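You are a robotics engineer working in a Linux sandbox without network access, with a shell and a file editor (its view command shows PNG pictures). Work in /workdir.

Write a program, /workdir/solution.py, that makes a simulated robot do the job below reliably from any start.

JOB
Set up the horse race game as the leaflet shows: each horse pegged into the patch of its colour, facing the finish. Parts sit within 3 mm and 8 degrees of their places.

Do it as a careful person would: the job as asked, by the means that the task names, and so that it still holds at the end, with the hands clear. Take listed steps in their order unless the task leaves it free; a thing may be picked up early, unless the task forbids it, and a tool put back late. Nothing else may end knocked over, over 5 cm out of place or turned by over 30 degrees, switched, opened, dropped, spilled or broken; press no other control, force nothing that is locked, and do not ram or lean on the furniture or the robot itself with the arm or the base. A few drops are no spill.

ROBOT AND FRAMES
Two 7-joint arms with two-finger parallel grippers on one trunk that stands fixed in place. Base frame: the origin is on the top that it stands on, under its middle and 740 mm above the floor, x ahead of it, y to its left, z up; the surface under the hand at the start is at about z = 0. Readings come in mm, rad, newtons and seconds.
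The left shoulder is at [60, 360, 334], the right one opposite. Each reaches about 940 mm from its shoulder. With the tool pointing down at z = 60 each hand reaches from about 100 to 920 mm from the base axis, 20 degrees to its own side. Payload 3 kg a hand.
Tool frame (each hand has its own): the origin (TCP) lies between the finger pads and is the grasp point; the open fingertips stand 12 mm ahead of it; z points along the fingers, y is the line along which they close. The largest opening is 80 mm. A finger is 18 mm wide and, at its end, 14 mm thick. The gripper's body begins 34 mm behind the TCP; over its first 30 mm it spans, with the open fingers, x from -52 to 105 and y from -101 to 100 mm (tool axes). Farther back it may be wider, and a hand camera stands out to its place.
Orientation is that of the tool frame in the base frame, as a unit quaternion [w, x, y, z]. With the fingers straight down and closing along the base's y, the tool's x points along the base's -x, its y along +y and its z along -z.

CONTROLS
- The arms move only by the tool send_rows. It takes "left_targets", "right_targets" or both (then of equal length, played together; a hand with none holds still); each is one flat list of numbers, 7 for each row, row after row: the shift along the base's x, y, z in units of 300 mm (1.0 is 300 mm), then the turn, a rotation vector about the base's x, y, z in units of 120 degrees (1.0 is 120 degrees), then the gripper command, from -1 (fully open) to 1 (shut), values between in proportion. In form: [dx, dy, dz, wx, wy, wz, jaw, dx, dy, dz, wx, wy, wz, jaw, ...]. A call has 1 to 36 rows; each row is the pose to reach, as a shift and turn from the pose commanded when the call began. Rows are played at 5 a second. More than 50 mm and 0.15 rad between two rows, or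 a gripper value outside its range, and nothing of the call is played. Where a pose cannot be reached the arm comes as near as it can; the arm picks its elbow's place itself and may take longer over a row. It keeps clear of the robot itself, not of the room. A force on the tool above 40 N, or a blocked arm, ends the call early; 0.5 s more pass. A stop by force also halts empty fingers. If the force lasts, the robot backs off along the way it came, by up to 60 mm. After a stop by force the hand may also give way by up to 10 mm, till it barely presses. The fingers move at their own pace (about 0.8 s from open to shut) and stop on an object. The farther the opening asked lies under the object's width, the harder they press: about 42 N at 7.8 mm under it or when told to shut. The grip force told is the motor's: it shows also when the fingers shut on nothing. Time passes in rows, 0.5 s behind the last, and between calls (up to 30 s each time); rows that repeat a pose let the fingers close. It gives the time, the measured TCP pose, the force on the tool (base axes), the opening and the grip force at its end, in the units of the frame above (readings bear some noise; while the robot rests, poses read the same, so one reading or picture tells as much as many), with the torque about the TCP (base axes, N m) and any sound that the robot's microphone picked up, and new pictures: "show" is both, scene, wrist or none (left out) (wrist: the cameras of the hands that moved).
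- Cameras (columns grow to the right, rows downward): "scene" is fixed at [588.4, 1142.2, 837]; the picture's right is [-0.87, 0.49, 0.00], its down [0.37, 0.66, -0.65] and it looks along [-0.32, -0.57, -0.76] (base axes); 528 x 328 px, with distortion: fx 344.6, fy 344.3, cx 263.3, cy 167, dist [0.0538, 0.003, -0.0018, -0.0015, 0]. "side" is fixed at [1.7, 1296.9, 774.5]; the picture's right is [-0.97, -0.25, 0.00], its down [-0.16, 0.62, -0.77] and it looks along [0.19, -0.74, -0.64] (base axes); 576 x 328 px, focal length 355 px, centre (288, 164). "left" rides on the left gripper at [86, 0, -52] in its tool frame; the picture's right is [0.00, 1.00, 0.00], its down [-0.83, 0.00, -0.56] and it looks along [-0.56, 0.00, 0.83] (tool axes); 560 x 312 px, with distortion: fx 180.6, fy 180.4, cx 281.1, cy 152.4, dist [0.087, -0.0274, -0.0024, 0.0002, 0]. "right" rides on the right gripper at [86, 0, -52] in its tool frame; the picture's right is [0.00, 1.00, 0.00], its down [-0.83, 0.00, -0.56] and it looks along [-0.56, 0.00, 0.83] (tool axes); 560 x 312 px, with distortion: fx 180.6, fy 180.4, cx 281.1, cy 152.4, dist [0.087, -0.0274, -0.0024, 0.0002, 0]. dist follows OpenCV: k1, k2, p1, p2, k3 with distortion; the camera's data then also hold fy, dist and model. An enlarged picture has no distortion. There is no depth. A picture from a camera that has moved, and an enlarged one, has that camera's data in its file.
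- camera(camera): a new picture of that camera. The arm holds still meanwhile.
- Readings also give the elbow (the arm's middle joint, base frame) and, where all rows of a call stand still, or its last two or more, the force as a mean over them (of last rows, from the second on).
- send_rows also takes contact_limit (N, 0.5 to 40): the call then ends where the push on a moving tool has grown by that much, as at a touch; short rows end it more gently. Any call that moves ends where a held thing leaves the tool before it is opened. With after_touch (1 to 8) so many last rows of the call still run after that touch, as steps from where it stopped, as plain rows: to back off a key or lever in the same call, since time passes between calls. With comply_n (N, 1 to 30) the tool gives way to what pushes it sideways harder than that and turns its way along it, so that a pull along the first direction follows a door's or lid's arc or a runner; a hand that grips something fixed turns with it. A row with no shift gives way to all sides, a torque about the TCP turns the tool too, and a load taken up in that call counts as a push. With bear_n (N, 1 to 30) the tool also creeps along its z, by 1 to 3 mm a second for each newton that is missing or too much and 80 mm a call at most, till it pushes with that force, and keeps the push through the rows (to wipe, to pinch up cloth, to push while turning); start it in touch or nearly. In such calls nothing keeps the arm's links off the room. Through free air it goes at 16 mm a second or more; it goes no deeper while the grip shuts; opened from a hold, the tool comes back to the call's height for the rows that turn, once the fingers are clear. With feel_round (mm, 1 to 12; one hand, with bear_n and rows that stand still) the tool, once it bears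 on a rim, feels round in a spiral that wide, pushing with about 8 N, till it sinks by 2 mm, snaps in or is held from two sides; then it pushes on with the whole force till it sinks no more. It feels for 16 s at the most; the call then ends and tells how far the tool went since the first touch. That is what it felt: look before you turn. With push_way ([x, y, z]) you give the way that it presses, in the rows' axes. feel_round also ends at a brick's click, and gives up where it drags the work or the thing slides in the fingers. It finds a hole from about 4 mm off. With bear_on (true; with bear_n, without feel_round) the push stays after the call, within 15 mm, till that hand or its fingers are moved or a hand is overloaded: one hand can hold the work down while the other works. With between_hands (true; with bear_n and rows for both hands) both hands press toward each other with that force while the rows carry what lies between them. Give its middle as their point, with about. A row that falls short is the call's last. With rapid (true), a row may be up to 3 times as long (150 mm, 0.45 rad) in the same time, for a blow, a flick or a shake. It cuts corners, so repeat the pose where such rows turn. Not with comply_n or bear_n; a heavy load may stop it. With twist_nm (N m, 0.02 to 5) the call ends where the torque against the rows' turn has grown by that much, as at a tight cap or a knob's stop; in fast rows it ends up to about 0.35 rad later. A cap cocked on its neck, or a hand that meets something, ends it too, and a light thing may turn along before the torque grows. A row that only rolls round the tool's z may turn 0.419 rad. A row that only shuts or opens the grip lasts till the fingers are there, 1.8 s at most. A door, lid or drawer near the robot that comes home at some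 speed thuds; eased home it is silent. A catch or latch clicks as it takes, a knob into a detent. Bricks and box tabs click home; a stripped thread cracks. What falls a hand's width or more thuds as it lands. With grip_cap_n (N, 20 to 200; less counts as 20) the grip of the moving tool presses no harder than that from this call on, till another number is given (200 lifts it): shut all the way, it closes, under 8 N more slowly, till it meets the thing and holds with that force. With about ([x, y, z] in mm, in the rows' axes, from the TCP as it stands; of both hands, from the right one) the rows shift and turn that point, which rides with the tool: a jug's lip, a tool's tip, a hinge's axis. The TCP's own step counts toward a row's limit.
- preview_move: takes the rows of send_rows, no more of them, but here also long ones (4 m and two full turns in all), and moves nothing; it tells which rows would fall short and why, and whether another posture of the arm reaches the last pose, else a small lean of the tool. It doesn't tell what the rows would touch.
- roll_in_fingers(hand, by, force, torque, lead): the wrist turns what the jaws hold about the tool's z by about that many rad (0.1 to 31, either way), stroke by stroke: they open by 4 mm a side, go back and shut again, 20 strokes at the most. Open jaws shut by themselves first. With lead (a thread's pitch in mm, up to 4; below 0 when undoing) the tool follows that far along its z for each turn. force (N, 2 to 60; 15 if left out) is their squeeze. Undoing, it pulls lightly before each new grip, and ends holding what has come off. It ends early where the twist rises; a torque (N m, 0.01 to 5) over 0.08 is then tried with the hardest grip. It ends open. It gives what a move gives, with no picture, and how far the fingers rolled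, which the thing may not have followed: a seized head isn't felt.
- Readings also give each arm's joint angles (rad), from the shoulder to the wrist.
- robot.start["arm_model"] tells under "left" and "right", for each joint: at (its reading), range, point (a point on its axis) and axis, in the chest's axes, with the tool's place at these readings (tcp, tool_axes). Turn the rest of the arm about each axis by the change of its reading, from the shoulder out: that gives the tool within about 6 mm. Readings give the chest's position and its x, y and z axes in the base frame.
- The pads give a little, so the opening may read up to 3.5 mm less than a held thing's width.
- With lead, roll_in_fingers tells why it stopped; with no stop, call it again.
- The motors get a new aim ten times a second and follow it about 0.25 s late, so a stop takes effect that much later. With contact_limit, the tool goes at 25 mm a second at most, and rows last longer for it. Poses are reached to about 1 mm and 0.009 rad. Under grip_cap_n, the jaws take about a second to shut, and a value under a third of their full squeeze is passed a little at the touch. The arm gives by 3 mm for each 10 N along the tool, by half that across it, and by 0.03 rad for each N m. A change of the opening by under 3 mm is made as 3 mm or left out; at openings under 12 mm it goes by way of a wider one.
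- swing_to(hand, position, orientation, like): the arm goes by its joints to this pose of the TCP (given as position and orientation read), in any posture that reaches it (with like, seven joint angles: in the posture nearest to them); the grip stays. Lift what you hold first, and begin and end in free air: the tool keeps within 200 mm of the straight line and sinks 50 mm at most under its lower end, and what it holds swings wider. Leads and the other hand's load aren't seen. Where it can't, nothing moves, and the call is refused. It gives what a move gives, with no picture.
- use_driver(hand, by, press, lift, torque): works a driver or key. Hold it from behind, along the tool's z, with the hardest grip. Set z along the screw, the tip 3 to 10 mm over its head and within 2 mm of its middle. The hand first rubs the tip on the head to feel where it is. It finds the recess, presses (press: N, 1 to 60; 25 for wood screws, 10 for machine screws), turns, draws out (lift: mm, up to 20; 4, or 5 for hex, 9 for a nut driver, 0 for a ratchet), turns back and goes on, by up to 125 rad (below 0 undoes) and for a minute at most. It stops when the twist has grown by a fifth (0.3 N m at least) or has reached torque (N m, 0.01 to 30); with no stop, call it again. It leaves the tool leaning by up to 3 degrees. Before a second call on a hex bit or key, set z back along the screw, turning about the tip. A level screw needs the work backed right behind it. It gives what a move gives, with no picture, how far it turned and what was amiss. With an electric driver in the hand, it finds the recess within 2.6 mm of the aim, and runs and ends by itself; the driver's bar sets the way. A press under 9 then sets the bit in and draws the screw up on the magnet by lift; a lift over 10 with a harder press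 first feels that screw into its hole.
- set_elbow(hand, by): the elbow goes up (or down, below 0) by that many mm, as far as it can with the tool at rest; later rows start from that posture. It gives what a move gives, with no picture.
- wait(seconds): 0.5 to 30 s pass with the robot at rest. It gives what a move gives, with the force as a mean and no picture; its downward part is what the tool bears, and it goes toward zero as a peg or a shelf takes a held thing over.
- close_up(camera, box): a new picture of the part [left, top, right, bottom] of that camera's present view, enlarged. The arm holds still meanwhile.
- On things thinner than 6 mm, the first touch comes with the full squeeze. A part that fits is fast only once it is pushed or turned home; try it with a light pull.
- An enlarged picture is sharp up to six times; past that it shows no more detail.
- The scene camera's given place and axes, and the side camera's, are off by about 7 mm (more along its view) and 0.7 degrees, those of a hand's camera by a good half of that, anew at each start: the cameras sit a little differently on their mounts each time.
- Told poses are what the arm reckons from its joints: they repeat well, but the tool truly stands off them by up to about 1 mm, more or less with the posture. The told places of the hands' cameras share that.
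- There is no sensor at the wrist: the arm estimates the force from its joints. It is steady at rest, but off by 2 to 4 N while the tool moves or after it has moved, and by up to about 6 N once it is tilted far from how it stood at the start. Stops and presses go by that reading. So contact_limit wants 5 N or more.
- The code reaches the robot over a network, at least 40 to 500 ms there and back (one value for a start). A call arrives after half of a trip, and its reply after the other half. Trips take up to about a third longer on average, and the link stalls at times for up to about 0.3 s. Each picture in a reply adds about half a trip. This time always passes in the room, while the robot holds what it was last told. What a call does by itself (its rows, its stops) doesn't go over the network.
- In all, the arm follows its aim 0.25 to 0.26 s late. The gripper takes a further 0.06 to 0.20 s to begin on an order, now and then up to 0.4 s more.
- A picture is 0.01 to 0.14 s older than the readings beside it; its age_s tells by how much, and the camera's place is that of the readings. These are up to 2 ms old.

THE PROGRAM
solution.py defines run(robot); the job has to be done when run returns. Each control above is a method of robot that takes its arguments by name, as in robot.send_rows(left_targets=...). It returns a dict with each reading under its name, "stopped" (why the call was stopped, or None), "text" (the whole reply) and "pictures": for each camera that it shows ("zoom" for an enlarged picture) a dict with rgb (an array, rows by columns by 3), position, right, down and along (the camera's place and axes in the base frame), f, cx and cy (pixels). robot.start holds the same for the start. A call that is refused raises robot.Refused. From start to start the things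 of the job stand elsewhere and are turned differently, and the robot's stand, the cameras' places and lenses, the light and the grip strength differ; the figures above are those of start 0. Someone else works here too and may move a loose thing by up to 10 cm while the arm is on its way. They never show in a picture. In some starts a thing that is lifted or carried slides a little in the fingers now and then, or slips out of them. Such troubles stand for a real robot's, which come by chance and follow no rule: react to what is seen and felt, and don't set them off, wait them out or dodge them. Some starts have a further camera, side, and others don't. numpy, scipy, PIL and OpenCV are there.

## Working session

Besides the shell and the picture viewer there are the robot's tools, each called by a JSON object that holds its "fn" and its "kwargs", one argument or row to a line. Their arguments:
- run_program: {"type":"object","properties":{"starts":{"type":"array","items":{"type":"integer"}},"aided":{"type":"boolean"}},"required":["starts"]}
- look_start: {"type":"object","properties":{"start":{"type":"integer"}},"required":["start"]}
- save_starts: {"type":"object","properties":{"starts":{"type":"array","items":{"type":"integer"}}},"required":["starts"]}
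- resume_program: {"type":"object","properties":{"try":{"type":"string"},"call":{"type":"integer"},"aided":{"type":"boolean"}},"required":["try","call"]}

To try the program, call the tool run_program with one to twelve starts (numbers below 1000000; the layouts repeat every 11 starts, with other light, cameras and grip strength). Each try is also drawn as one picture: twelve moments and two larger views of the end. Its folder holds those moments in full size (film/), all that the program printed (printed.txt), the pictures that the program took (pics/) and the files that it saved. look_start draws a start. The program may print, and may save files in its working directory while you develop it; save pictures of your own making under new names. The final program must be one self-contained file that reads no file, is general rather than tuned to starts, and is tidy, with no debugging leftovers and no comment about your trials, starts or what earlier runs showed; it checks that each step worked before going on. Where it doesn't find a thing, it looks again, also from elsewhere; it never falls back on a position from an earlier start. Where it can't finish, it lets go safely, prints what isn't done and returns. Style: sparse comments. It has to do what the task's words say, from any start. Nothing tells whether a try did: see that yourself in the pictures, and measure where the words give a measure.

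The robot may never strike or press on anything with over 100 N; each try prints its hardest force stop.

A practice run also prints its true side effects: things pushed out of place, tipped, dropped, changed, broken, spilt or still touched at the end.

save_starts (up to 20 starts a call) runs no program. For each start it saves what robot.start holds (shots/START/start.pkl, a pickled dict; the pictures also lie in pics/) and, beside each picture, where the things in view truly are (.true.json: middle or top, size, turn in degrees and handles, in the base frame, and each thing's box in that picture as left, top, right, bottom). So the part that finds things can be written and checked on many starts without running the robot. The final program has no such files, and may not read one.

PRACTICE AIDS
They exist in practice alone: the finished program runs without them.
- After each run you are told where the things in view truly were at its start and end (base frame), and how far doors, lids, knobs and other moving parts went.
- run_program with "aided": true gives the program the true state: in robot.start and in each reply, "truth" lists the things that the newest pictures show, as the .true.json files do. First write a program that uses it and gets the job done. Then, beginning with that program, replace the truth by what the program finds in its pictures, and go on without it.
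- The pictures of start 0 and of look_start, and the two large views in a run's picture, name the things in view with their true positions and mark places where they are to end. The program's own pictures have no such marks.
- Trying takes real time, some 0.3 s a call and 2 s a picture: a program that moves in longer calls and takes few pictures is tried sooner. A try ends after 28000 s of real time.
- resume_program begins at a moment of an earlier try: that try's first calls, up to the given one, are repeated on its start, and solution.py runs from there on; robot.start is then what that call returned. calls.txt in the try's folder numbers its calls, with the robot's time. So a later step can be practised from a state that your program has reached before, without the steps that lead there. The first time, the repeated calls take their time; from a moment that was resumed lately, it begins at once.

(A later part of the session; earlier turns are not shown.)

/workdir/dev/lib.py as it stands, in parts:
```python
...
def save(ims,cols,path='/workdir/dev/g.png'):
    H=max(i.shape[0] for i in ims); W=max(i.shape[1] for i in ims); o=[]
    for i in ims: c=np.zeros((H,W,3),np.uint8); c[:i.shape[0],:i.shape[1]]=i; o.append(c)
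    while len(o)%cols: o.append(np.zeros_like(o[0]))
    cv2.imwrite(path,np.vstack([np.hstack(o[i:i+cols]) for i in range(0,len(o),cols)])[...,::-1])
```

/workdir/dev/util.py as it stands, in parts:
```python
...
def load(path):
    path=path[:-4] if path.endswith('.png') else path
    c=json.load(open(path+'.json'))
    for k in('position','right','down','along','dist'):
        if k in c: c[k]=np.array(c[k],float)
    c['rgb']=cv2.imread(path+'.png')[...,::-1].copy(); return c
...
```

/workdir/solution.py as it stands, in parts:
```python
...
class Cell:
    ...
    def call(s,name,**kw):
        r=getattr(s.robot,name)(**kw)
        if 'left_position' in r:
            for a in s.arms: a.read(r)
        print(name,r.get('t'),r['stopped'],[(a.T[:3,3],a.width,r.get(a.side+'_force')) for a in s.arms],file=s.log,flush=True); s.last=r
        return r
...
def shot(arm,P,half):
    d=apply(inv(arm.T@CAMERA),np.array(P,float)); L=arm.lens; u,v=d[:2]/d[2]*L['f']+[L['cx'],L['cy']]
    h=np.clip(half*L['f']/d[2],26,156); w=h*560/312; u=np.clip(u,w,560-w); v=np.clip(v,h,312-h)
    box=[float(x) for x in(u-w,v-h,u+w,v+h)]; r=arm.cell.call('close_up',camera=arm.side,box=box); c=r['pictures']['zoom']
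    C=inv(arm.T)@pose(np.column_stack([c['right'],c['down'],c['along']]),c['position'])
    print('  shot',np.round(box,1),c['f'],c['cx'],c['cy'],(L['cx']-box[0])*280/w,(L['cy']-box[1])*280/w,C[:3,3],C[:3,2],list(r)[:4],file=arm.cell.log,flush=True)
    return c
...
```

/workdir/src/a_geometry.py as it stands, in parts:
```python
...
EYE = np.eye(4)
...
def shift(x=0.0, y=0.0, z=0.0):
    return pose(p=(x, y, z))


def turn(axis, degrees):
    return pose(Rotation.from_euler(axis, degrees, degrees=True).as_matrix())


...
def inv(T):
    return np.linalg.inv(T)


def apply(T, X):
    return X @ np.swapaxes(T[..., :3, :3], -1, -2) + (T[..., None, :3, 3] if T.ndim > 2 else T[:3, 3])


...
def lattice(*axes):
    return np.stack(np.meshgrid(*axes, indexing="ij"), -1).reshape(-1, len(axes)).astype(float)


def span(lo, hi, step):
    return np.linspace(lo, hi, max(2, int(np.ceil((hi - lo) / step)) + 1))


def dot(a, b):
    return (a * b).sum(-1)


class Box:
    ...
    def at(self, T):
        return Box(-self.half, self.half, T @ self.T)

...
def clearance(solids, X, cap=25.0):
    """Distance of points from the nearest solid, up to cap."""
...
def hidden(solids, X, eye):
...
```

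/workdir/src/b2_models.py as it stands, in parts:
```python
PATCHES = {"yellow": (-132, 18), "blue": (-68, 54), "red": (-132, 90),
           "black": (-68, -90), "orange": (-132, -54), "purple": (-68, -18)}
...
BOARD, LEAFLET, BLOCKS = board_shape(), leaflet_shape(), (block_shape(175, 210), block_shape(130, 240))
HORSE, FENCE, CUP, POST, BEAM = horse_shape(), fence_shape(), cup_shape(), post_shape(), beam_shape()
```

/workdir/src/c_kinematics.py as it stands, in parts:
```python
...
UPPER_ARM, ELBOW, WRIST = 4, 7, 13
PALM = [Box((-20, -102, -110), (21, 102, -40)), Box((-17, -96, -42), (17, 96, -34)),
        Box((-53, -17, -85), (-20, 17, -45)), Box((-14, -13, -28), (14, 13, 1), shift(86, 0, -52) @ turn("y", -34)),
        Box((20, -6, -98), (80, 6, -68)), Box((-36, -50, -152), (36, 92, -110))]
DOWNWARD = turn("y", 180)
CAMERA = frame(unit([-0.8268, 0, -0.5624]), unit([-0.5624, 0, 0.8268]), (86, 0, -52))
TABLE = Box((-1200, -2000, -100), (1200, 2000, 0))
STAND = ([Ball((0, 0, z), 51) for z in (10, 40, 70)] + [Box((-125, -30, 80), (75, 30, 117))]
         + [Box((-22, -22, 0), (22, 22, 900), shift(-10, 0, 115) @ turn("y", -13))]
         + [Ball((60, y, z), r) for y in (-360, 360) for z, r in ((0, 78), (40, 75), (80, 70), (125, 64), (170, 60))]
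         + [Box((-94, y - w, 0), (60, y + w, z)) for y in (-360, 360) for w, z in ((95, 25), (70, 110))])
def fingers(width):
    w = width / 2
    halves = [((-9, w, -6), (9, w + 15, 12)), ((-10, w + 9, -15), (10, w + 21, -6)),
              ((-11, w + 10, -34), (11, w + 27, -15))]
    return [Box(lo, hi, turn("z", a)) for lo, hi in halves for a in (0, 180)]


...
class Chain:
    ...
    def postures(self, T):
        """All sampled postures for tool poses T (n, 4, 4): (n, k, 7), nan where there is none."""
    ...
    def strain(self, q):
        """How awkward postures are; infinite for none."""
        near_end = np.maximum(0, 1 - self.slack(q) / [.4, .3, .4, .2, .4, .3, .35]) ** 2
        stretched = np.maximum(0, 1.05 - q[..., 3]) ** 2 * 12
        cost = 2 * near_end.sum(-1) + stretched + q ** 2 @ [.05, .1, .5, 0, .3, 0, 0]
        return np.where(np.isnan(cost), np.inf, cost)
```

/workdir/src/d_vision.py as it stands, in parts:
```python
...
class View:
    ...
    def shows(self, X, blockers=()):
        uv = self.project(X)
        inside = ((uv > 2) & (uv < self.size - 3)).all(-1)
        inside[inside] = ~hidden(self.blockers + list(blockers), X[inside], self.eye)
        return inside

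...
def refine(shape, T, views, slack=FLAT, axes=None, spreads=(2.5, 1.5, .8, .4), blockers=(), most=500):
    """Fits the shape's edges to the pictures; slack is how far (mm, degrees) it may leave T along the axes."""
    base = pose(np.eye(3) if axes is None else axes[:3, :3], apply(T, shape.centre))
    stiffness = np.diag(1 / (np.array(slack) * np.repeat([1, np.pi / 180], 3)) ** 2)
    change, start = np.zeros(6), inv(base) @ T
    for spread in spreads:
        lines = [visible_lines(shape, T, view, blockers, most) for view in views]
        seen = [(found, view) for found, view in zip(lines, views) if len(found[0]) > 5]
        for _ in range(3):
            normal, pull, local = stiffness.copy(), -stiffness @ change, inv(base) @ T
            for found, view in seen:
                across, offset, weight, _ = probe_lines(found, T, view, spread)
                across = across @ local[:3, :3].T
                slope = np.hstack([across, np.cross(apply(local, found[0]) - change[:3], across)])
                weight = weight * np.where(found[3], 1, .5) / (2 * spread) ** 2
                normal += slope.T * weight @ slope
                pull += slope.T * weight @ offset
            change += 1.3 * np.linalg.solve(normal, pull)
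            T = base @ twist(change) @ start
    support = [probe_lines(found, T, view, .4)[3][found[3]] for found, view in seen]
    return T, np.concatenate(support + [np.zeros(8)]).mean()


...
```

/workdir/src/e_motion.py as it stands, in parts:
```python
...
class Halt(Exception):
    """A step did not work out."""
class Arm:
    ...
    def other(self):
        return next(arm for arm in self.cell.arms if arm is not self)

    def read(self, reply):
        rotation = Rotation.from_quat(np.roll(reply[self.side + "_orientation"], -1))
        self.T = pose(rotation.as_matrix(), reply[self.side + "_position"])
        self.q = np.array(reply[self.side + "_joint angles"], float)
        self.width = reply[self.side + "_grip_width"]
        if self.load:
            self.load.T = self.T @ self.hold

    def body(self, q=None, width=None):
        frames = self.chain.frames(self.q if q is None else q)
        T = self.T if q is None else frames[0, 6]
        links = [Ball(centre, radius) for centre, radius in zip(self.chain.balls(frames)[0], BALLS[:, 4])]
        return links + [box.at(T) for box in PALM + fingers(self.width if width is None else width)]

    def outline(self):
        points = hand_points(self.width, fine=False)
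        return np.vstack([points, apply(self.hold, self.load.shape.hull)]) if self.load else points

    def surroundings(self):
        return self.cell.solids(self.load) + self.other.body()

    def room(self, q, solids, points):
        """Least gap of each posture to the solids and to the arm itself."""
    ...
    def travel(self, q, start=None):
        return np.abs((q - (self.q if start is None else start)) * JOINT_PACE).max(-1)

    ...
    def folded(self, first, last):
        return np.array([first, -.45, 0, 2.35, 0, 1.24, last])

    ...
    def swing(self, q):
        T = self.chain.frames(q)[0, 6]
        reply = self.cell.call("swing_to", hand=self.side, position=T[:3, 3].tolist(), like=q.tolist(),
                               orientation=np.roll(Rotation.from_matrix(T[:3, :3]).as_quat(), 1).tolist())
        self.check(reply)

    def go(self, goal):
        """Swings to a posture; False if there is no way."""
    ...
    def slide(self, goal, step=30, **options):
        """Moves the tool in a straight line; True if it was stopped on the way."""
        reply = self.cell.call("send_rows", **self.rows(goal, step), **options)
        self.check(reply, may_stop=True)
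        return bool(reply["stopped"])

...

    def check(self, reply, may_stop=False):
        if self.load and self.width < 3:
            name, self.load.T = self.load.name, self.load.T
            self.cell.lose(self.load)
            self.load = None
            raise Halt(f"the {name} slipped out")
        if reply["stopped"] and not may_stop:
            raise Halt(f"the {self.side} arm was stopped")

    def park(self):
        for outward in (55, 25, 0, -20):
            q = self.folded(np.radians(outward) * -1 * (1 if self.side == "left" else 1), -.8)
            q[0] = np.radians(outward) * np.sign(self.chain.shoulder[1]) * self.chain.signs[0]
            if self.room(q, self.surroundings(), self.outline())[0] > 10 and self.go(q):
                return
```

View /workdir/dev/g.png

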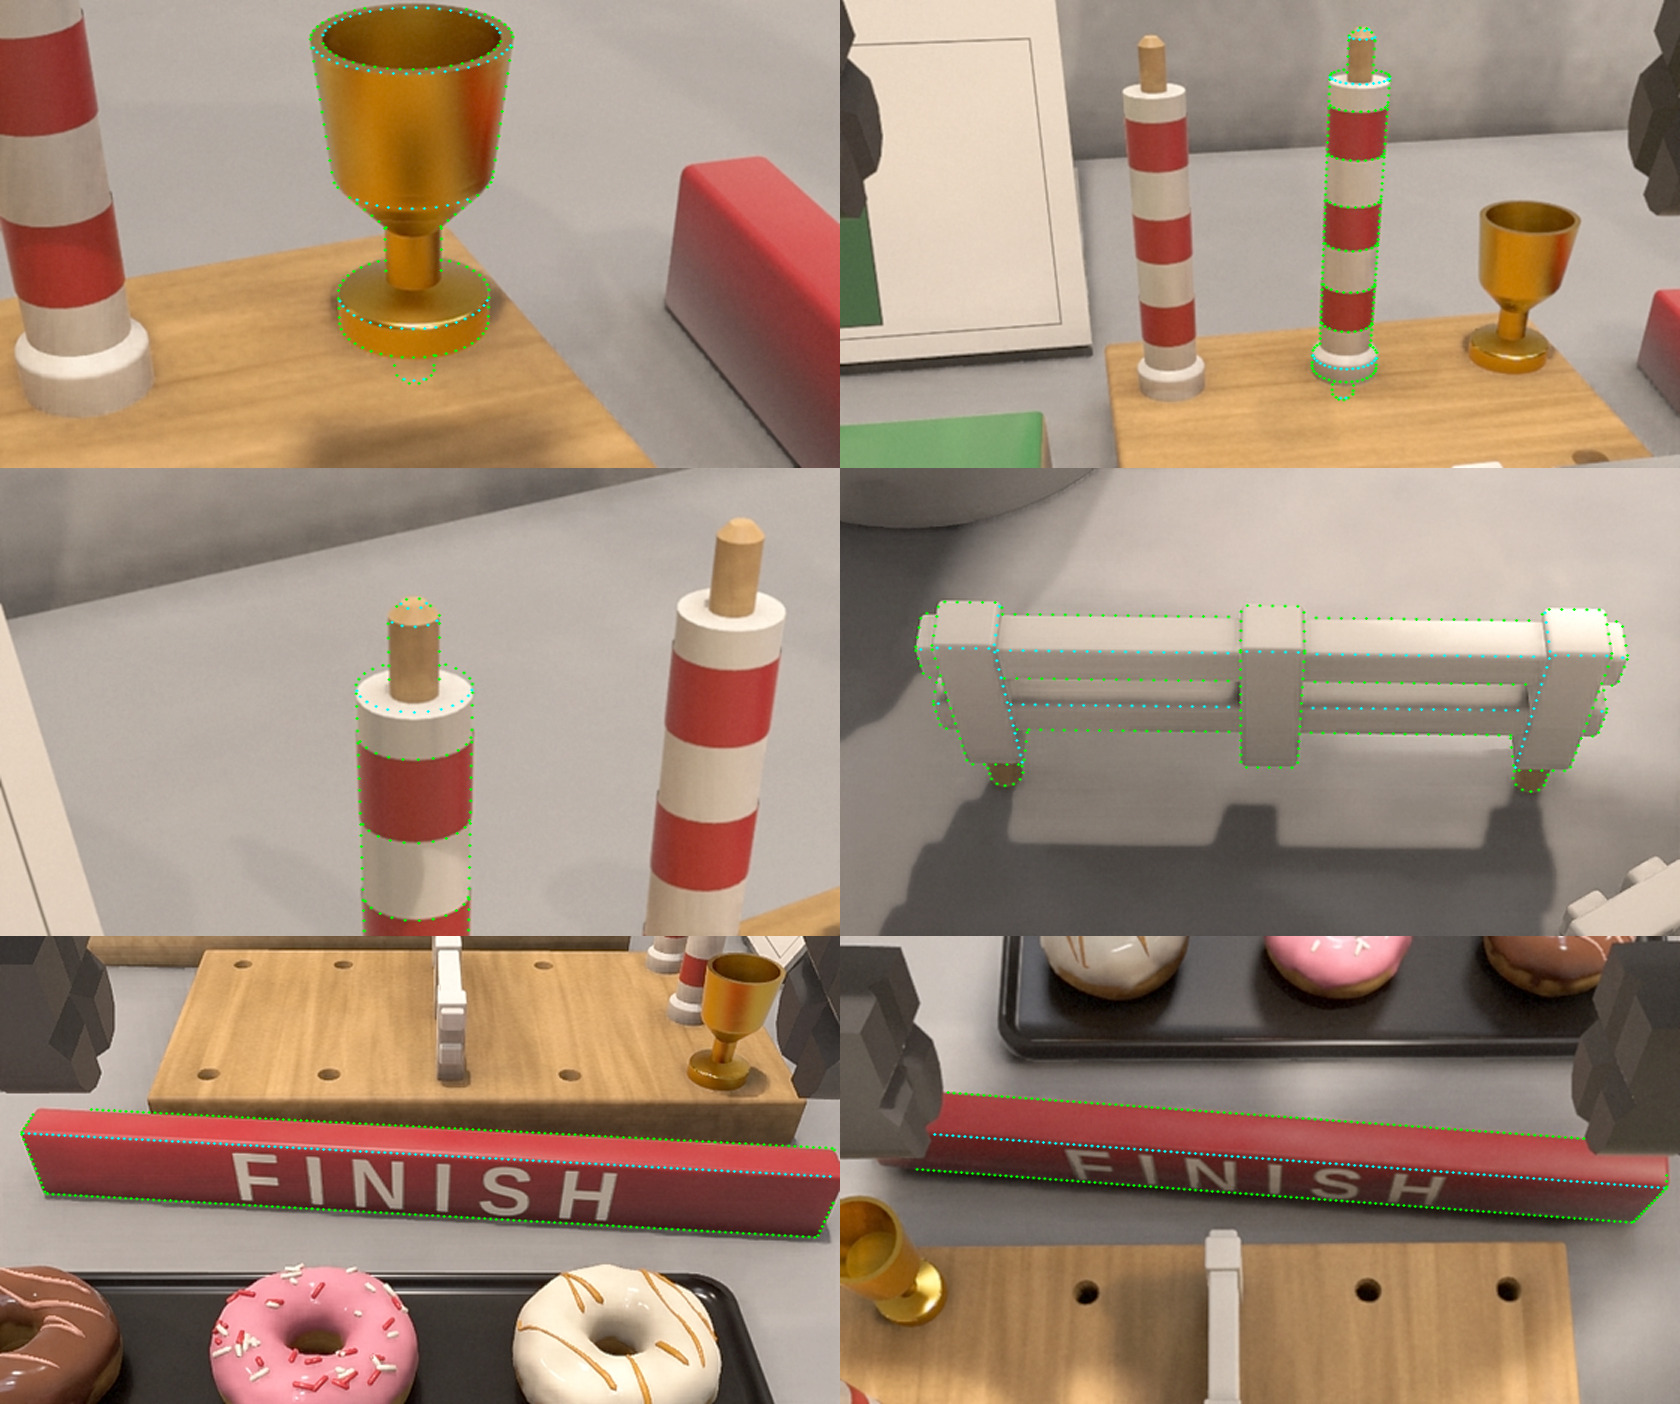

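```bash
cd /workdir; python3 - <<'E'
s=open('src/e_motion.py').read()
i=s.index('    def check(self')
s=s[:i]+'''    def check(self, reply, may_stop=False):
        if self.load and self.width < 3:
            part, self.load = self.load, None
            part.known = False
            raise Halt(f"the {part.name} slipped out")
        if reply["stopped"] and not may_stop:
            raise Halt(f"the {self.side} arm was stopped")

    def park(self):
        for outward in (55, 25, 0, -20):
            q = self.folded(np.radians(outward) * np.sign(self.chain.shoulder[1]) * self.chain.signs[0], -.8)
            if self.room(q, self.surroundings(), self.outline())[0] > 10 and self.go(q):
                return

    def best_postures(self, poses):
        """For each tool pose the easiest posture and its cost."""
        q = self.chain.postures(poses)
        cost = self.chain.strain(q) + .35 * np.nan_to_num(self.travel(q))
        return q[np.arange(len(q)), cost.argmin(1)], cost.min(1)

    def tool_poses_to_see(self, target, distances, elevations, bearings):
        """Tool poses that have the target a little below the middle of the picture."""
        return np.array([shift(*target) @ turn("z", bearing) @ turn("y", elevation) @ shift(-distance)
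                         @ turn("y", 4 - 55.8) @ DOWNWARD @ shift(*-CAMERA[:3, 3])
                         for distance, elevation, bearing in lattice(distances, elevations, bearings)])

    def blockers(self, tool=None):
        return ([box.at(self.T if tool is None else tool) for box in PALM[:3] + fingers(self.width)]
                + self.body()[:WRIST] + self.other.body() + STAND)

    def look(self, points, zoom=None):
        """A picture of the hand's camera that takes in these points."""
        d = apply(inv(self.T @ CAMERA), points)
        ray = d[:, :2] / np.maximum(d[:, 2:], 1)
        ray *= 1 + .06 * dot(ray, ray).clip(0, 1.5)[:, None]
        uv = ray * self.lens["f"] + [self.lens["cx"], self.lens["cy"]]
        view = View(self.cell.photograph(self.side, uv.min(0) - 4, uv.max(0) + 4, zoom), EYE if self.mount is None else self.mount)
        view.blockers = self.blockers(view.tool)
        return view
'''
open('src/e_motion.py','w').write(s)
E
cat > src/f_cell.py <<'E'


# ---------------------------------------------------------------- the table and what is on it

class Thing:
    def __init__(self, name, shape, colour):
        self.name, self.shape, self.colour = name, shape, colour
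        self.T, self.known = None, False

    def solids(self):
        return [] if self.T is None else [box.at(self.T) for box in self.shape.boxes]


class Cell:
    def __init__(self, robot):
        self.robot = robot
        self.arms = [Arm(self, side) for side in ("left", "right")]
        self.board, self.leaflet = Thing("board", BOARD, "green"), Thing("leaflet", LEAFLET, "white")
        self.blocks = [Thing("block", shape, "wood") for shape in BLOCKS]
        self.parts = ([Thing(f"{colour} horse", HORSE, colour) for colour in PATCHES]
                      + [Thing("fence", FENCE, "white") for _ in range(4)] + [Thing("cup", CUP, "gold")]
                      + [Thing("post", POST, "red") for _ in range(2)] + [Thing("beam", BEAM, "red")])
        self.surveyed = False

    def call(self, control, **arguments):
        reply = getattr(self.robot, control)(**arguments)
        if "left_position" in reply:
            for arm in self.arms:
                arm.read(reply)
        return reply

    def things(self):
        return [self.board, self.leaflet] + self.blocks + self.parts

    def bounds(self):
        """Room that the arms keep out of: beyond the game's place, and where nothing has been looked at yet."""
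        if self.board.T is None:
            return [Box((-100, -2000, 0), (800, 2000, 280))]
        x, y = self.board.T[:2, 3]
        out = [Box((715, -2000, 0), (900, 2000, 1200)), Box((-500, y + 1020, 0), (900, 2000, 1200)),
               Box((440, -2000, 0), (900, y - 620, 285)), Box((160, -2000, 0), (900, y - 620, 130)),
               Box((160, -2000, 0), (900, y - 470, 35))]
        if self.leaflet.T is None:
            out.append(Box((x + 140, y - 300, 0), (900, y + 300, 275)))
        return out if self.surveyed else out + [Box((-100, -2000, 0), (900, 2000, 115))]

    def solids(self, *skip):
        return [TABLE] + STAND + self.bounds() + [s for thing in self.things() if thing not in skip for s in thing.solids()]

    def photograph(self, camera, lo, hi, zoom=None):
        """The part lo to hi of a camera's view, in one enlargement or, at a given zoom, pieced together from several."""
        full = np.array(self.robot.start["pictures"][camera]["rgb"].shape[1::-1], float)
        lo, hi = np.clip(lo, 0, full - 20), np.clip(hi, 20, full)
        size = full / max(zoom or 1, min(6, (full / (hi - lo)).min()))
        counts = np.ceil((hi - lo - size - 1) / (size - 8)).clip(0).astype(int) + 1
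        starts = [np.linspace(a, b - s, n) if n > 1 else [np.clip((a + b - s) / 2, 0, f - s)]
                  for a, b, s, n, f in zip(lo, hi, size, counts, full)]
        tiles = [self.call("close_up", camera=camera, box=[*corner.tolist(), *(corner + size).tolist()])["pictures"]["zoom"]
                 for corner in lattice(*starts)]
        if len(tiles) == 1:
            return tiles[0]
        f = tiles[0]["f"]
        corners = np.array([(np.array([[0, 0], full - 1]) - [t["cx"], t["cy"]]) * f / t["f"] for t in tiles])
        grid = corners.reshape(*counts, 2, 2)
        origin = np.array([grid[0, :, 0, 0].max(), grid[:, 0, 0, 1].max()])
        extent = np.array([grid[-1, :, 1, 0].min(), grid[:, -1, 1, 1].min()]) - origin
        canvas = np.zeros((int(extent[1]), int(extent[0]), 3), np.uint8)
        for tile, corner in zip(tiles, corners[:, 0] - origin):
            cv2.warpAffine(np.ascontiguousarray(tile["rgb"]), np.c_[np.eye(2) * f / tile["f"], corner], canvas.shape[1::-1],
                           canvas, cv2.INTER_LINEAR, cv2.BORDER_TRANSPARENT)
        return dict(tiles[0], rgb=canvas, cx=-origin[0], cy=-origin[1])

    def outlooks(self, spots, height):
        """Postures high over the table, each with its cost and the spots that it shows well."""
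        lo, hi = spots.min(0), spots.max(0)
        poses = np.array([shift(x, y, height) @ turn("z", bearing) @ DOWNWARD @ turn("y", tilt) for x, y, bearing, tilt in
                          lattice((200, 330, 460), span(lo[1], hi[1], 130), np.arange(0, 360, 45), (0, -14))])
        found = []
        for arm in self.arms:
            q, cost = arm.best_postures(poses)
            easy = np.flatnonzero(cost < 4)
            if not len(easy):
                continue
            easy = easy[arm.room(q[easy], self.solids(), arm.outline()) > 20]
            for i in easy:
                camera = poses[i] @ CAMERA
                d = apply(inv(camera), spots)
                ray = camera[:3, 3] - spots
                shown = ((np.abs(d[:, 0]) < .98 * d[:, 2]) & (d[:, 1] > -.66 * d[:, 2]) & (d[:, 1] < .12 * d[:, 2])
                         & (np.linalg.norm(ray, axis=1) < 580))
                shown[shown] = ~hidden(STAND + self.leaflet.solids()[:1], spots[shown], camera[:3, 3])
                found.append((arm, q[i], cost[i], shown))
        return found
E
cat > dev/e8.py <<'E'
import pickle,time
np.set_printoptions(precision=2,suppress=True,linewidth=200)
def run(robot):
    c=Cell(robot); log=open('log.txt','w'); out=dict(truth={},fixed=[],cal={'left':[],'right':[]},survey=[])
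    call=c.call
    def logged(n,**k):
        r=call(n,**k)
        for t in r.get('truth',[]): out['truth'][(t['name'],tuple(t['centre']))]=t
        print(n,r.get('t'),r['stopped'],k.get('hand',''),np.array(k.get('position',k.get('box',0))),file=log,flush=True); return r
    c.call=logged
    ph=c.photograph
    def photo(*a,**k): out['last']=ph(*a,**k); return out['last']
    c.photograph=photo
    def pack(arm): return dict(pic=out['last'],side=arm.side if arm else None,q=[a.q for a in c.arms],T=[a.T for a in c.arms],w=[a.width for a in c.arms])
    for cam in('scene','side'):
        if cam in robot.start['pictures']: c.photograph(cam,np.zeros(2),np.full(2,1000.)); out['fixed'].append(pack(None))
    b=[t for t in robot.start['truth'] if 'board' in t['name']][0]; c.board.T=shift(*b['centre'][:2],22)@turn('z',b['yaw'])
    for a in c.arms:
        if a.T[2,3]<330: a.slide(shift(z=335-a.T[2,3])@a.T,45)
    for a in c.arms: a.park()
    for a in c.arms:
        near=np.clip(apply(inv(c.board.T),a.chain.shoulder)[0],-70,70); used=[]
        for k in range(4):
            P=apply(c.board.T,np.array([near*(1,.2,1,.6)[k],(0,0,30,-30)[k],0]))
            bear=np.arange(0,360,20); poses=a.tool_poses_to_see(P,(230,290),(50,65,80),bear); B=np.tile(bear,6)
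            q,cost=a.best_postures(poses)
            for u in used: cost=cost+3*np.maximum(0,np.cos(np.radians(B-u)))**2
            for i in np.argsort(cost)[:25]:
                if cost[i]<9 and a.room(q[i],a.surroundings(),a.outline())[0]>15 and a.go(q[i]):
                    used.append(B[i]); v=a.look(P+lattice((-65,65),(-65,65),(0,))); out['cal'][a.side].append(pack(a)); print('cal',B[i],i//18,cost[i],file=log); break
        a.park()
    y=c.board.T[1,3]; spots=lattice(np.arange(20,630,25),np.arange(y-470,y+530,25),(15,))
    x=c.board.T[0,3]
    spots=spots[(clearance(STAND,spots)>20)&~((spots[:,0]>x+170)&(abs(spots[:,1]-y)<200))]
    t=time.time(); O=c.outlooks(spots,325); print('outlooks',len(O),time.time()-t,len(spots),file=log)
    todo=np.ones(len(spots),bool); last=None
    for k in range(6):
        arm,q,cost,shown=max(O,key=lambda o:(o[3]&todo).sum()/(8+o[2]+(o[0] is not last)))
        if (shown&todo).sum()<6: break
        if last and last is not arm: last.park()
        last=arm
        if not arm.go(q): O=[o for o in O if o[1] is not q]; print('no way',file=log); continue
        new=spots[shown&todo]; v=arm.look(np.vstack([new+d for d in([45,45,40],[-45,-45,40],[45,-45,-15],[-45,45,-15])]),3)
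        todo&=~(shown&v.shows(spots)); print('survey',arm.side,len(new),todo.sum(),v.size,file=log); out['survey'].append(pack(arm))
    out['start']={k:v for k,v in robot.start.items()}; del out['last']
    pickle.dump(out,open('data.pkl','wb'))
E
cat > dev/mk.sh <<'E'
#!/bin/sh
cd /workdir; cat src/a_geometry.py src/b_shapes.py src/b2_models.py src/c_kinematics.py src/d_vision.py src/e_motion.py src/f_cell.py "$@" > solution.py
E
chmod +x dev/mk.sh; dev/mk.sh dev/e8.py
```

```text
(no output)
```

{"fn": "run_program", "kwargs": {
  "starts": [0,8],
  "aided": true
}}

```text
start 0: the program ran to its end; ended at 87 s after 63 calls; force stops 0; side effects: none; picture: runs/011_start0/film.png
truly, at the start (base frame, mm): race track board middle [319.0, 469.0, 11.0], turned -92.0 degrees; red horse middle [503.0, 848.0, 25.0], turned -177.0 degrees; blue horse middle [320.0, 925.0, 25.0], turned -27.0 degrees; yellow horse middle [109.0, 737.0, 25.0], turned 20.0 degrees; purple horse middle [131.0, 869.0, 25.0], turned -136.0 degrees; orange horse middle [459.0, 687.0, 25.0], turned -16.0 degrees; black horse middle [57.0, 604.0, 25.0], turned -25.0 degrees; white fence middle [112.0, 222.0, 5.0], turned 52.0 degrees; white fence middle [79.0, 110.0, 20.0], turned 110.0 degrees; white fence middle [359.0, 203.0, 30.0], turned -90.0 degrees; white fence middle [122.0, 536.0, 20.0], turned 86.0 degrees; striped post middle [459.0, 251.0, 58.0], turned -90.0 degrees; striped post middle [459.0, 203.0, 58.0], turned -90.0 degrees; little gold cup middle [459.0, 155.0, 35.0], turned -90.0 degrees; finish beam middle [349.0, 103.0, 13.0], turned -95.0 degrees; vanilla ring donut middle [399.0, 14.0, 18.0], turned -82.0 degrees
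truly, at the end (base frame, mm): race track board middle [319.0, 469.0, 11.0], turned -92.0 degrees; red horse middle [503.0, 848.0, 25.0], turned -177.0 degrees; blue horse middle [320.0, 925.0, 25.0], turned -27.0 degrees; yellow horse middle [109.0, 737.0, 25.0], turned 20.0 degrees; purple horse middle [131.0, 869.0, 25.0], turned -136.0 degrees; orange horse middle [459.0, 687.0, 25.0], turned -16.0 degrees; black horse middle [57.0, 604.0, 25.0], turned -25.0 degrees; white fence middle [112.0, 222.0, 5.0], turned 52.0 degrees; white fence middle [79.0, 110.0, 20.0], turned 110.0 degrees; white fence middle [359.0, 203.0, 30.0], turned -90.0 degrees; white fence middle [122.0, 536.0, 20.0], turned 86.0 degrees; striped post middle [459.0, 251.0, 58.0], turned -90.0 degrees; striped post middle [459.0, 203.0, 58.0], turned -90.0 degrees; little gold cup middle [459.0, 155.0, 35.0], turned -90.0 degrees; finish beam middle [349.0, 103.0, 13.0], turned -95.0 degrees; fence block middle [369.0, 203.0, 10.0], turned -90.0 degrees

start 8: the program ran to its end; ended at 131 s after 145 calls; force stops 0; side effects: none; picture: runs/011_start8/film.png
truly, at the start (base frame, mm): race track board middle [341.0, -512.0, 11.0], turned -92.0 degrees; red horse middle [325.0, -263.0, 35.0], turned -90.0 degrees; blue horse middle [475.0, -77.0, 25.0], turned -66.0 degrees; yellow horse middle [137.0, -238.0, 25.0], turned 24.0 degrees; purple horse middle [138.0, -473.0, 25.0], turned -153.0 degrees; orange horse middle [206.0, -82.0, 25.0], turned -10.0 degrees; black horse middle [544.0, -174.0, 25.0], turned -173.0 degrees; white fence middle [225.0, -798.0, 30.0], turned -90.0 degrees; white fence middle [270.0, -798.0, 30.0], turned -90.0 degrees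; white fence middle [116.0, -595.0, 20.0], turned -84.0 degrees; white fence middle [130.0, -774.0, 20.0], turned 31.0 degrees; striped post middle [415.0, -750.0, 58.0], turned -90.0 degrees; striped post middle [415.0, -798.0, 58.0], turned -90.0 degrees; little gold cup middle [469.0, -748.0, 25.0], turned -119.0 degrees; finish beam middle [375.0, -908.0, 13.0], turned -89.0 degrees; fence block middle [325.0, -798.0, 10.0], turned -90.0 degrees
truly, at the end (base frame, mm): race track board middle [341.0, -512.0, 11.0], turned -92.0 degrees; red horse middle [325.0, -263.0, 35.0], turned -90.0 degrees; blue horse middle [475.0, -77.0, 25.0], turned -66.0 degrees; yellow horse middle [137.0, -238.0, 25.0], turned 24.0 degrees; purple horse middle [138.0, -473.0, 25.0], turned -153.0 degrees; orange horse middle [206.0, -82.0, 25.0], turned -10.0 degrees; black horse middle [544.0, -174.0, 25.0], turned -173.0 degrees; white fence middle [225.0, -798.0, 30.0], turned -90.0 degrees; white fence middle [270.0, -798.0, 30.0], turned -90.0 degrees; white fence middle [116.0, -595.0, 20.0], turned -84.0 degrees; white fence middle [130.0, -774.0, 20.0], turned 31.0 degrees; striped post middle [415.0, -750.0, 58.0], turned -90.0 degrees; striped post middle [415.0, -798.0, 58.0], turned -90.0 degrees; little gold cup middle [469.0, -748.0, 25.0], turned -119.0 degrees; finish beam middle [375.0, -908.0, 13.0], turned -89.0 degrees; horse block middle [325.0, -220.0, 10.0], turned -90.0 degrees
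```

```bash
cd /workdir; for s in 0 8; do grep -E '^(cal|survey|outlooks|no way)' runs/011_start$s/log.txt | tr '\n' ';'; echo; grep -c swing runs/011_start$s/log.txt; done; grep -v close_up runs/011_start8/log.txt | sed -n 1,200p | cut -c1-70 | awk '{printf "%s | ", $0} END {print ""}' | sed 's/swing_to//g; s/None//g' | cut -c1-4500
cat > dev/t4.py <<'E'
exec(open('/workdir/dev/lib.py').read())
ims=[]
for s in sys.argv[1:]:
    d=pickle.load(open(s+'/data.pkl','rb'))
    ims+=[cv2.resize(p['pic']['rgb'][::-1,::-1],None,fx=.6,fy=.6,interpolation=cv2.INTER_AREA) for p in d['survey']]
save(ims,2)
E
python3 dev/t4.py runs/011_start0 runs/011_start8
```

```text
cal 20 5 0.24126569356527458;cal 260 3 0.5599558963745226;cal 80 5 2.024577957919265;cal 100 3 0.8030190981832519;cal 280 2 1.5002396941488543;cal 320 2 2.938966039267936;outlooks 551 0.5318200588226318 850;survey left 357 493 [1470  582];survey left 254 239 [1476  499];survey left 167 72 [1551  561];survey left 56 16 [1456  535];survey left 15 1 [1035  393];
25
cal 260 3 0.5855275343262236;cal 120 2 0.5306322103544084;cal 80 2 3.2653252526609147;cal 340 5 0.2213018954653121;cal 260 5 0.4006417240348641;cal 80 3 0.5199644026131145;cal 140 0 1.225777616180398;outlooks 535 0.5494434833526611 871;survey right 358 513 [1477  582];survey right 255 258 [1351  592];survey right 161 97 [1555  563];survey right 66 31 [1145  529];survey right 26 5 [1350  612];
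52
send_rows 1.8   0 | send_rows 2.8   0 |  5.7  left [475.02 359.9  401.59] |  7.8  right [ 297.96 -700.23  401.59] |  10.5  left [556.49  16.15 401.68] |  13.3  left [ 326.28 -344.73  304.88] |  15.3  left [ 327.39 -343.84  349.86] |  16.7  left [ 327.34 -343.89  394.47] |  18.0  left [ 329.84 -356.1   339.52] |  19.4  left [ 326.28 -344.73  239.88] |  20.9  left [ 310.82 -350.81  261.6 ] |  22.4  left [ 294.03 -356.46  304.88] |  23.6  left [ 294.59 -356.15  349.94] |  25.8  left [ 360.6  -344.73  194.88] | cal 260 3 0.5855275343262236 |  28.9  left [ 354.59 -427.99  285.56] |  31.8  left [ 278.72 -336.36  366.82] |  33.9  left [ 313.03 -440.24  322.04] |  35.5  left [ 330.47 -471.43  288.9 ] |  38.8  left [ 291.66 -336.66  369.14] |  40.0  left [ 291.84 -335.73  414.36] |  42.1  left [ 329.62 -438.99  345.49] |  44.6  left [ 268.4  -272.47  432.97] |  47.5  left [ 305.91 -358.96  376.87] |  49.5  left [ 317.01 -387.13  333.5 ] |  51.9  left [ 359.99 -419.49  290.71] |  54.4  left [ 369.85 -436.33  298.9 ] |  55.9  left [ 373.56 -442.63  304.51] |  57.4  left [ 372.99 -442.34  331.13] |  59.1  left [ 367.78 -433.32  362.04] |  60.5  left [ 367.78 -433.32  162.04] | cal 120 2 0.5306322103544084 |  64.1  left [ 322.12 -412.41  373.52] |  66.2  left [ 291.71 -407.15  327.13] |  69.4  left [ 303.16 -445.49  316.26] |  71.3  left [ 309.81 -461.39  312.43] |  72.9  left [ 309.64 -468.94  311.73] |  75.0  left [ 310.53 -457.87  362.04] |  77.3  left [ 306.84 -459.21  362.04] |  80.2  left [ 314.44 -457.87  162.04] | cal 80 2 3.2653252526609147 |  81.7  left [ 314.   -457.46  271.37] |  84.5  left [ 535.17 -119.51  337.3 ] |  87.1  left [475.02 359.9  401.59] |  89.0  right [ 344.25 -442.34  221.13] | cal 340 5 0.2213018954653121 |  91.2  right [ 341.34 -498.86  221.13] | cal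 260 5 0.4006417240348641 |  96.0  right [ 356.27 -540.41  194.88] | cal 80 3 0.5199644026131145 |  98.4  right [ 358.64 -507.71  148.92] | cal 140 0 1.225777616180398 |  100.2  right [ 358.96 -506.87  259.12] |  103.9  right [ 297.96 -700.23  401.59] | outlooks 535 0.5494434833526611 871 |  106.1  right [ 200.   -616.38  325.  ] | survey right 358 513 [1477  582] |  110.4  right [ 330.   -250.75  325.  ] | survey right 255 258 [1351  592] |  114.4  right [ 524.76 -532.45  413.  ] |  117.4  right [ 330. -982.  325.] | survey right 161 97 [1555  563] |  122.3  right [ 330.   -738.25  325.  ] | survey right 66 31 [1145  529] |  126.4  right [ 467.28 -396.15  345.41] |  128.8  right [ 330.   -128.88  325.  ] | survey right 26 5 [1350  612] | 
```

View /workdir/dev/g.png

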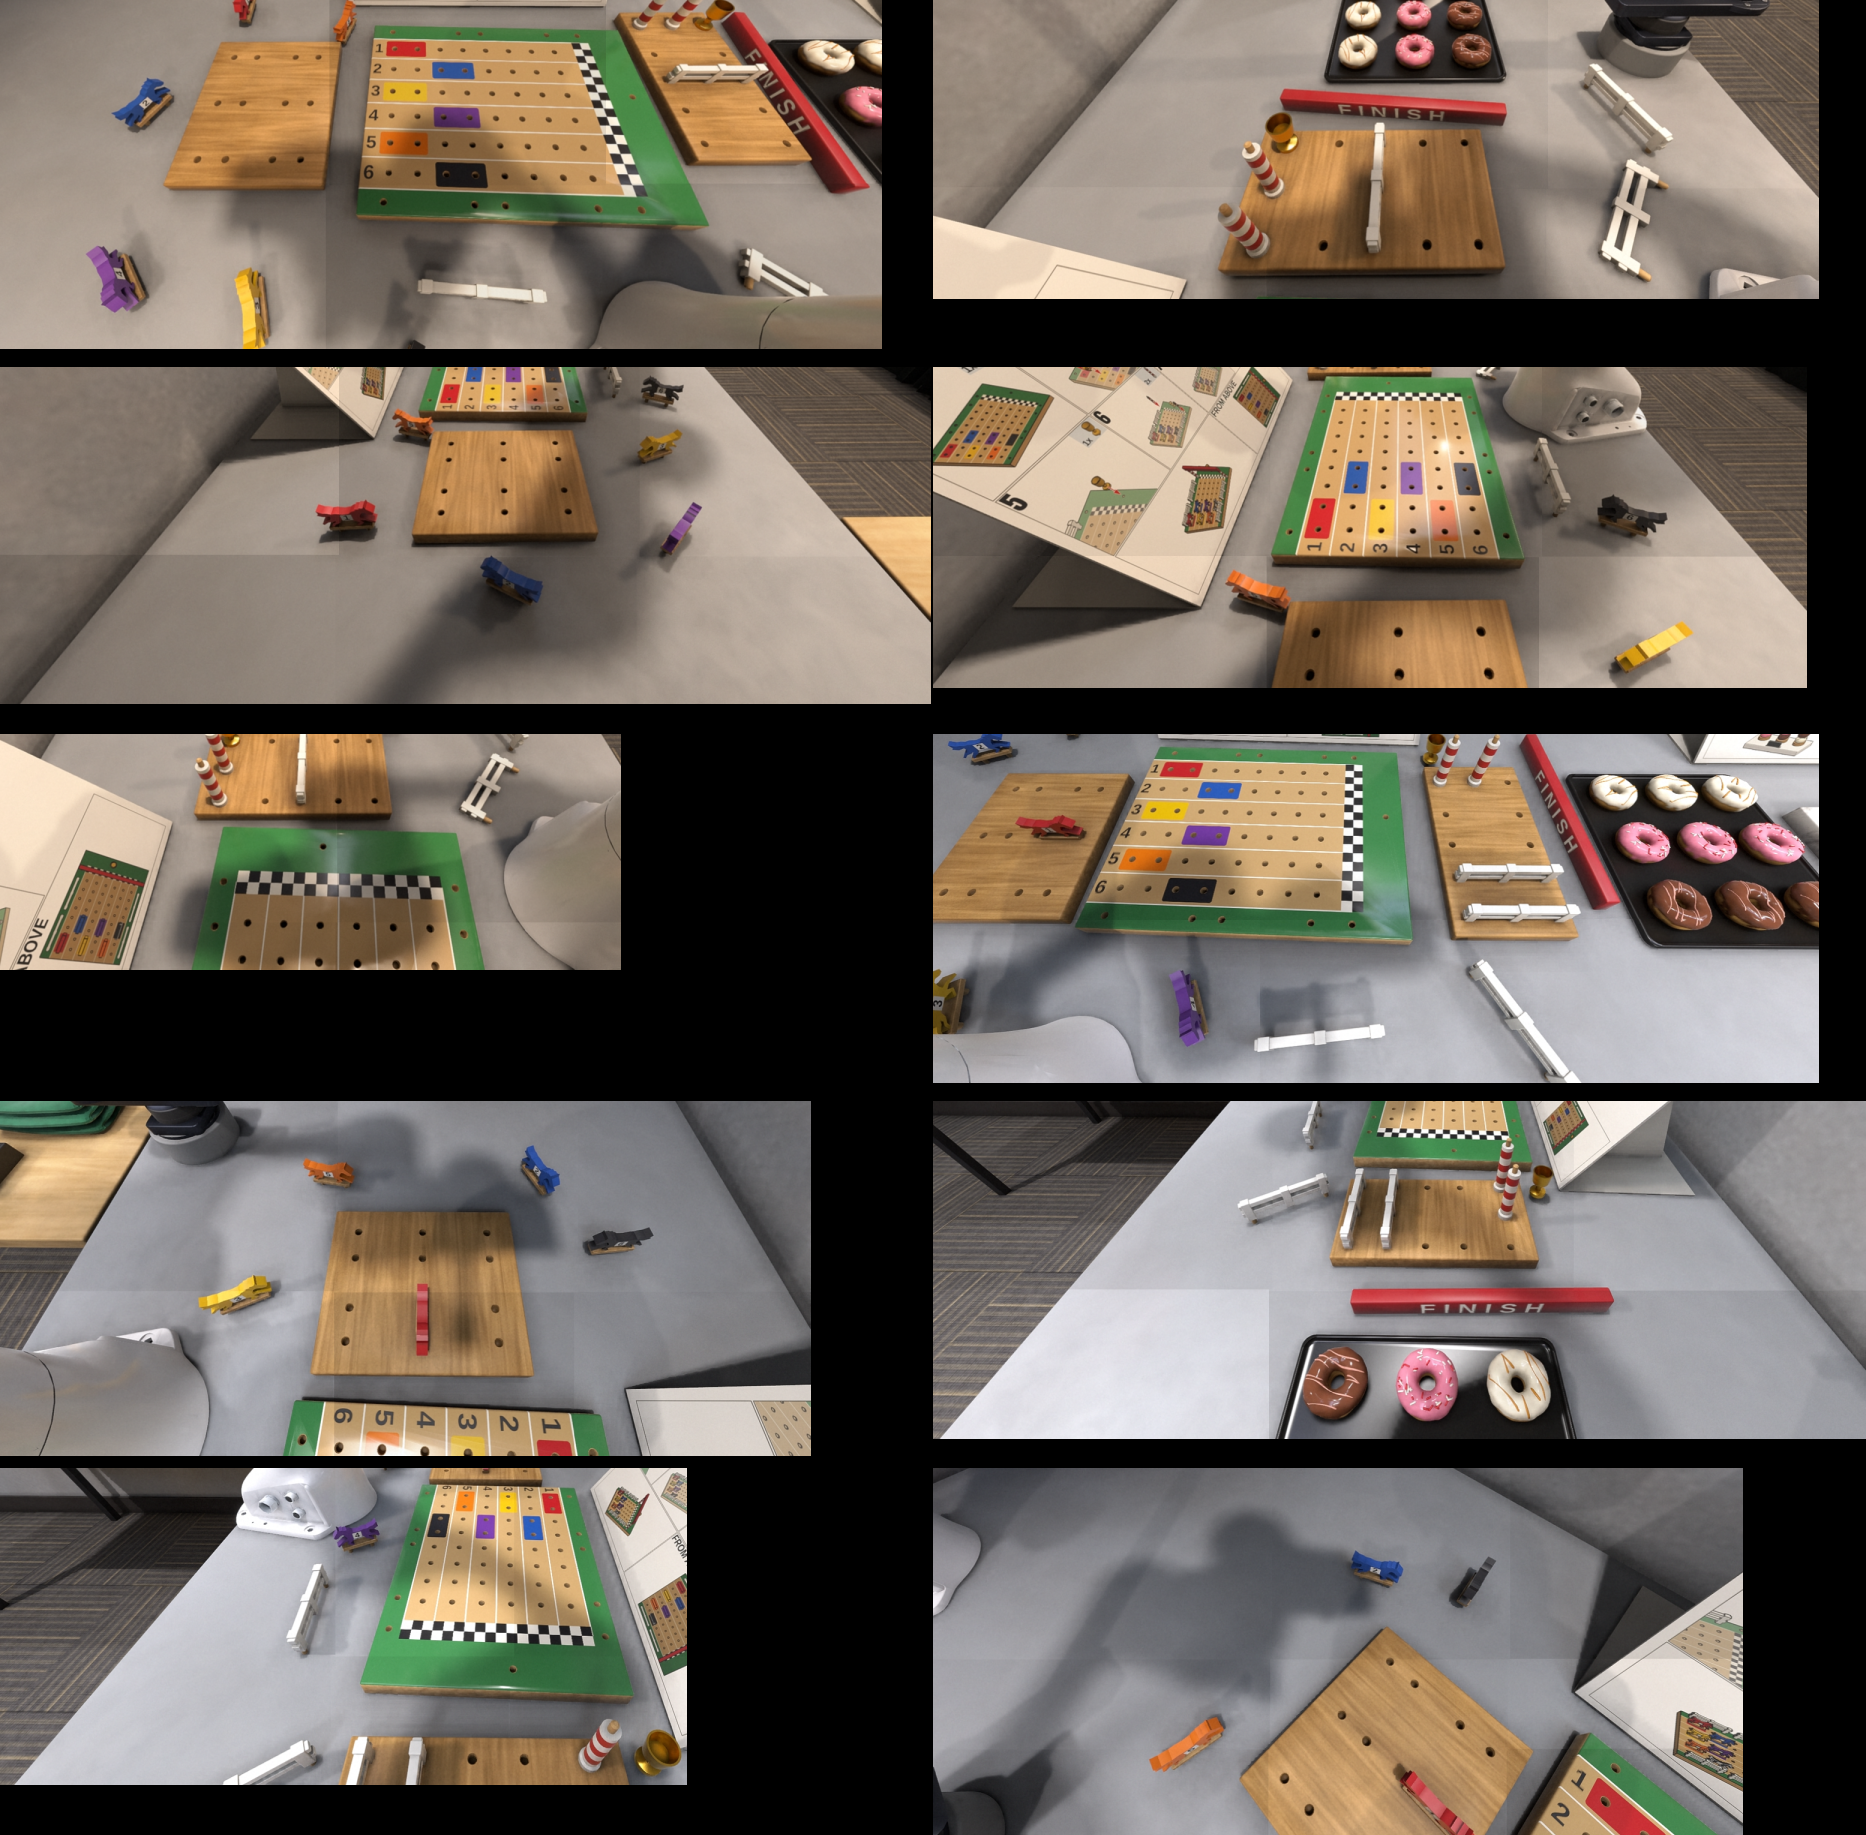

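```bash
cd /workdir; python3 - <<'E'
s=open('src/f_cell.py').read()
a=s.index('        canvas = np.zeros('); b=s.index('        return dict(tiles[0]')
s=s[:a]+'''        canvas = np.zeros((int(extent[1]), int(extent[0]), 4), np.float32)
        for tile, corner in zip(tiles, corners[:, 0] - origin):
            layer = np.dstack([tile["rgb"], np.ones(tile["rgb"].shape[:2])]).astype(np.float32)
            layer = cv2.warpAffine(layer, np.c_[np.eye(2) * f / tile["f"], corner], canvas.shape[1::-1])
            shared, filled = (layer[..., 3] > .999) & (canvas[..., 3] > .999), layer[..., 3] > .999
            if shared.sum() > 200:
                layer[..., :3] *= np.median((canvas[shared, :3] + 1) / (layer[shared, :3] + 1), 0)
            canvas[filled] = layer[filled]
        canvas = canvas[..., :3].clip(0, 255).astype(np.uint8)
'''+s[b:]
open('src/f_cell.py','w').write(s)
s=open('dev/e8.py').read()
s=s.replace("        r=call(n,**k)\n","""        try: r=call(n,**k)
        except robot.Refused as e:
            print('REFUSED',n,k.get('hand'),np.array(k.get('position',0)),np.array(k.get('like',0)),[a.q for a in c.arms],e,file=log,flush=True); out.setdefault('refused',[]).append((k,[a.q for a in c.arms],str(e))); raise
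        if n=='swing_to': out.setdefault('swings',[]).append((k,[a.q for a in c.arms],r['t']))
""")
open('dev/e8.py','w').write(s)
E
dev/mk.sh dev/e8.py
```

```text
(no output)
```

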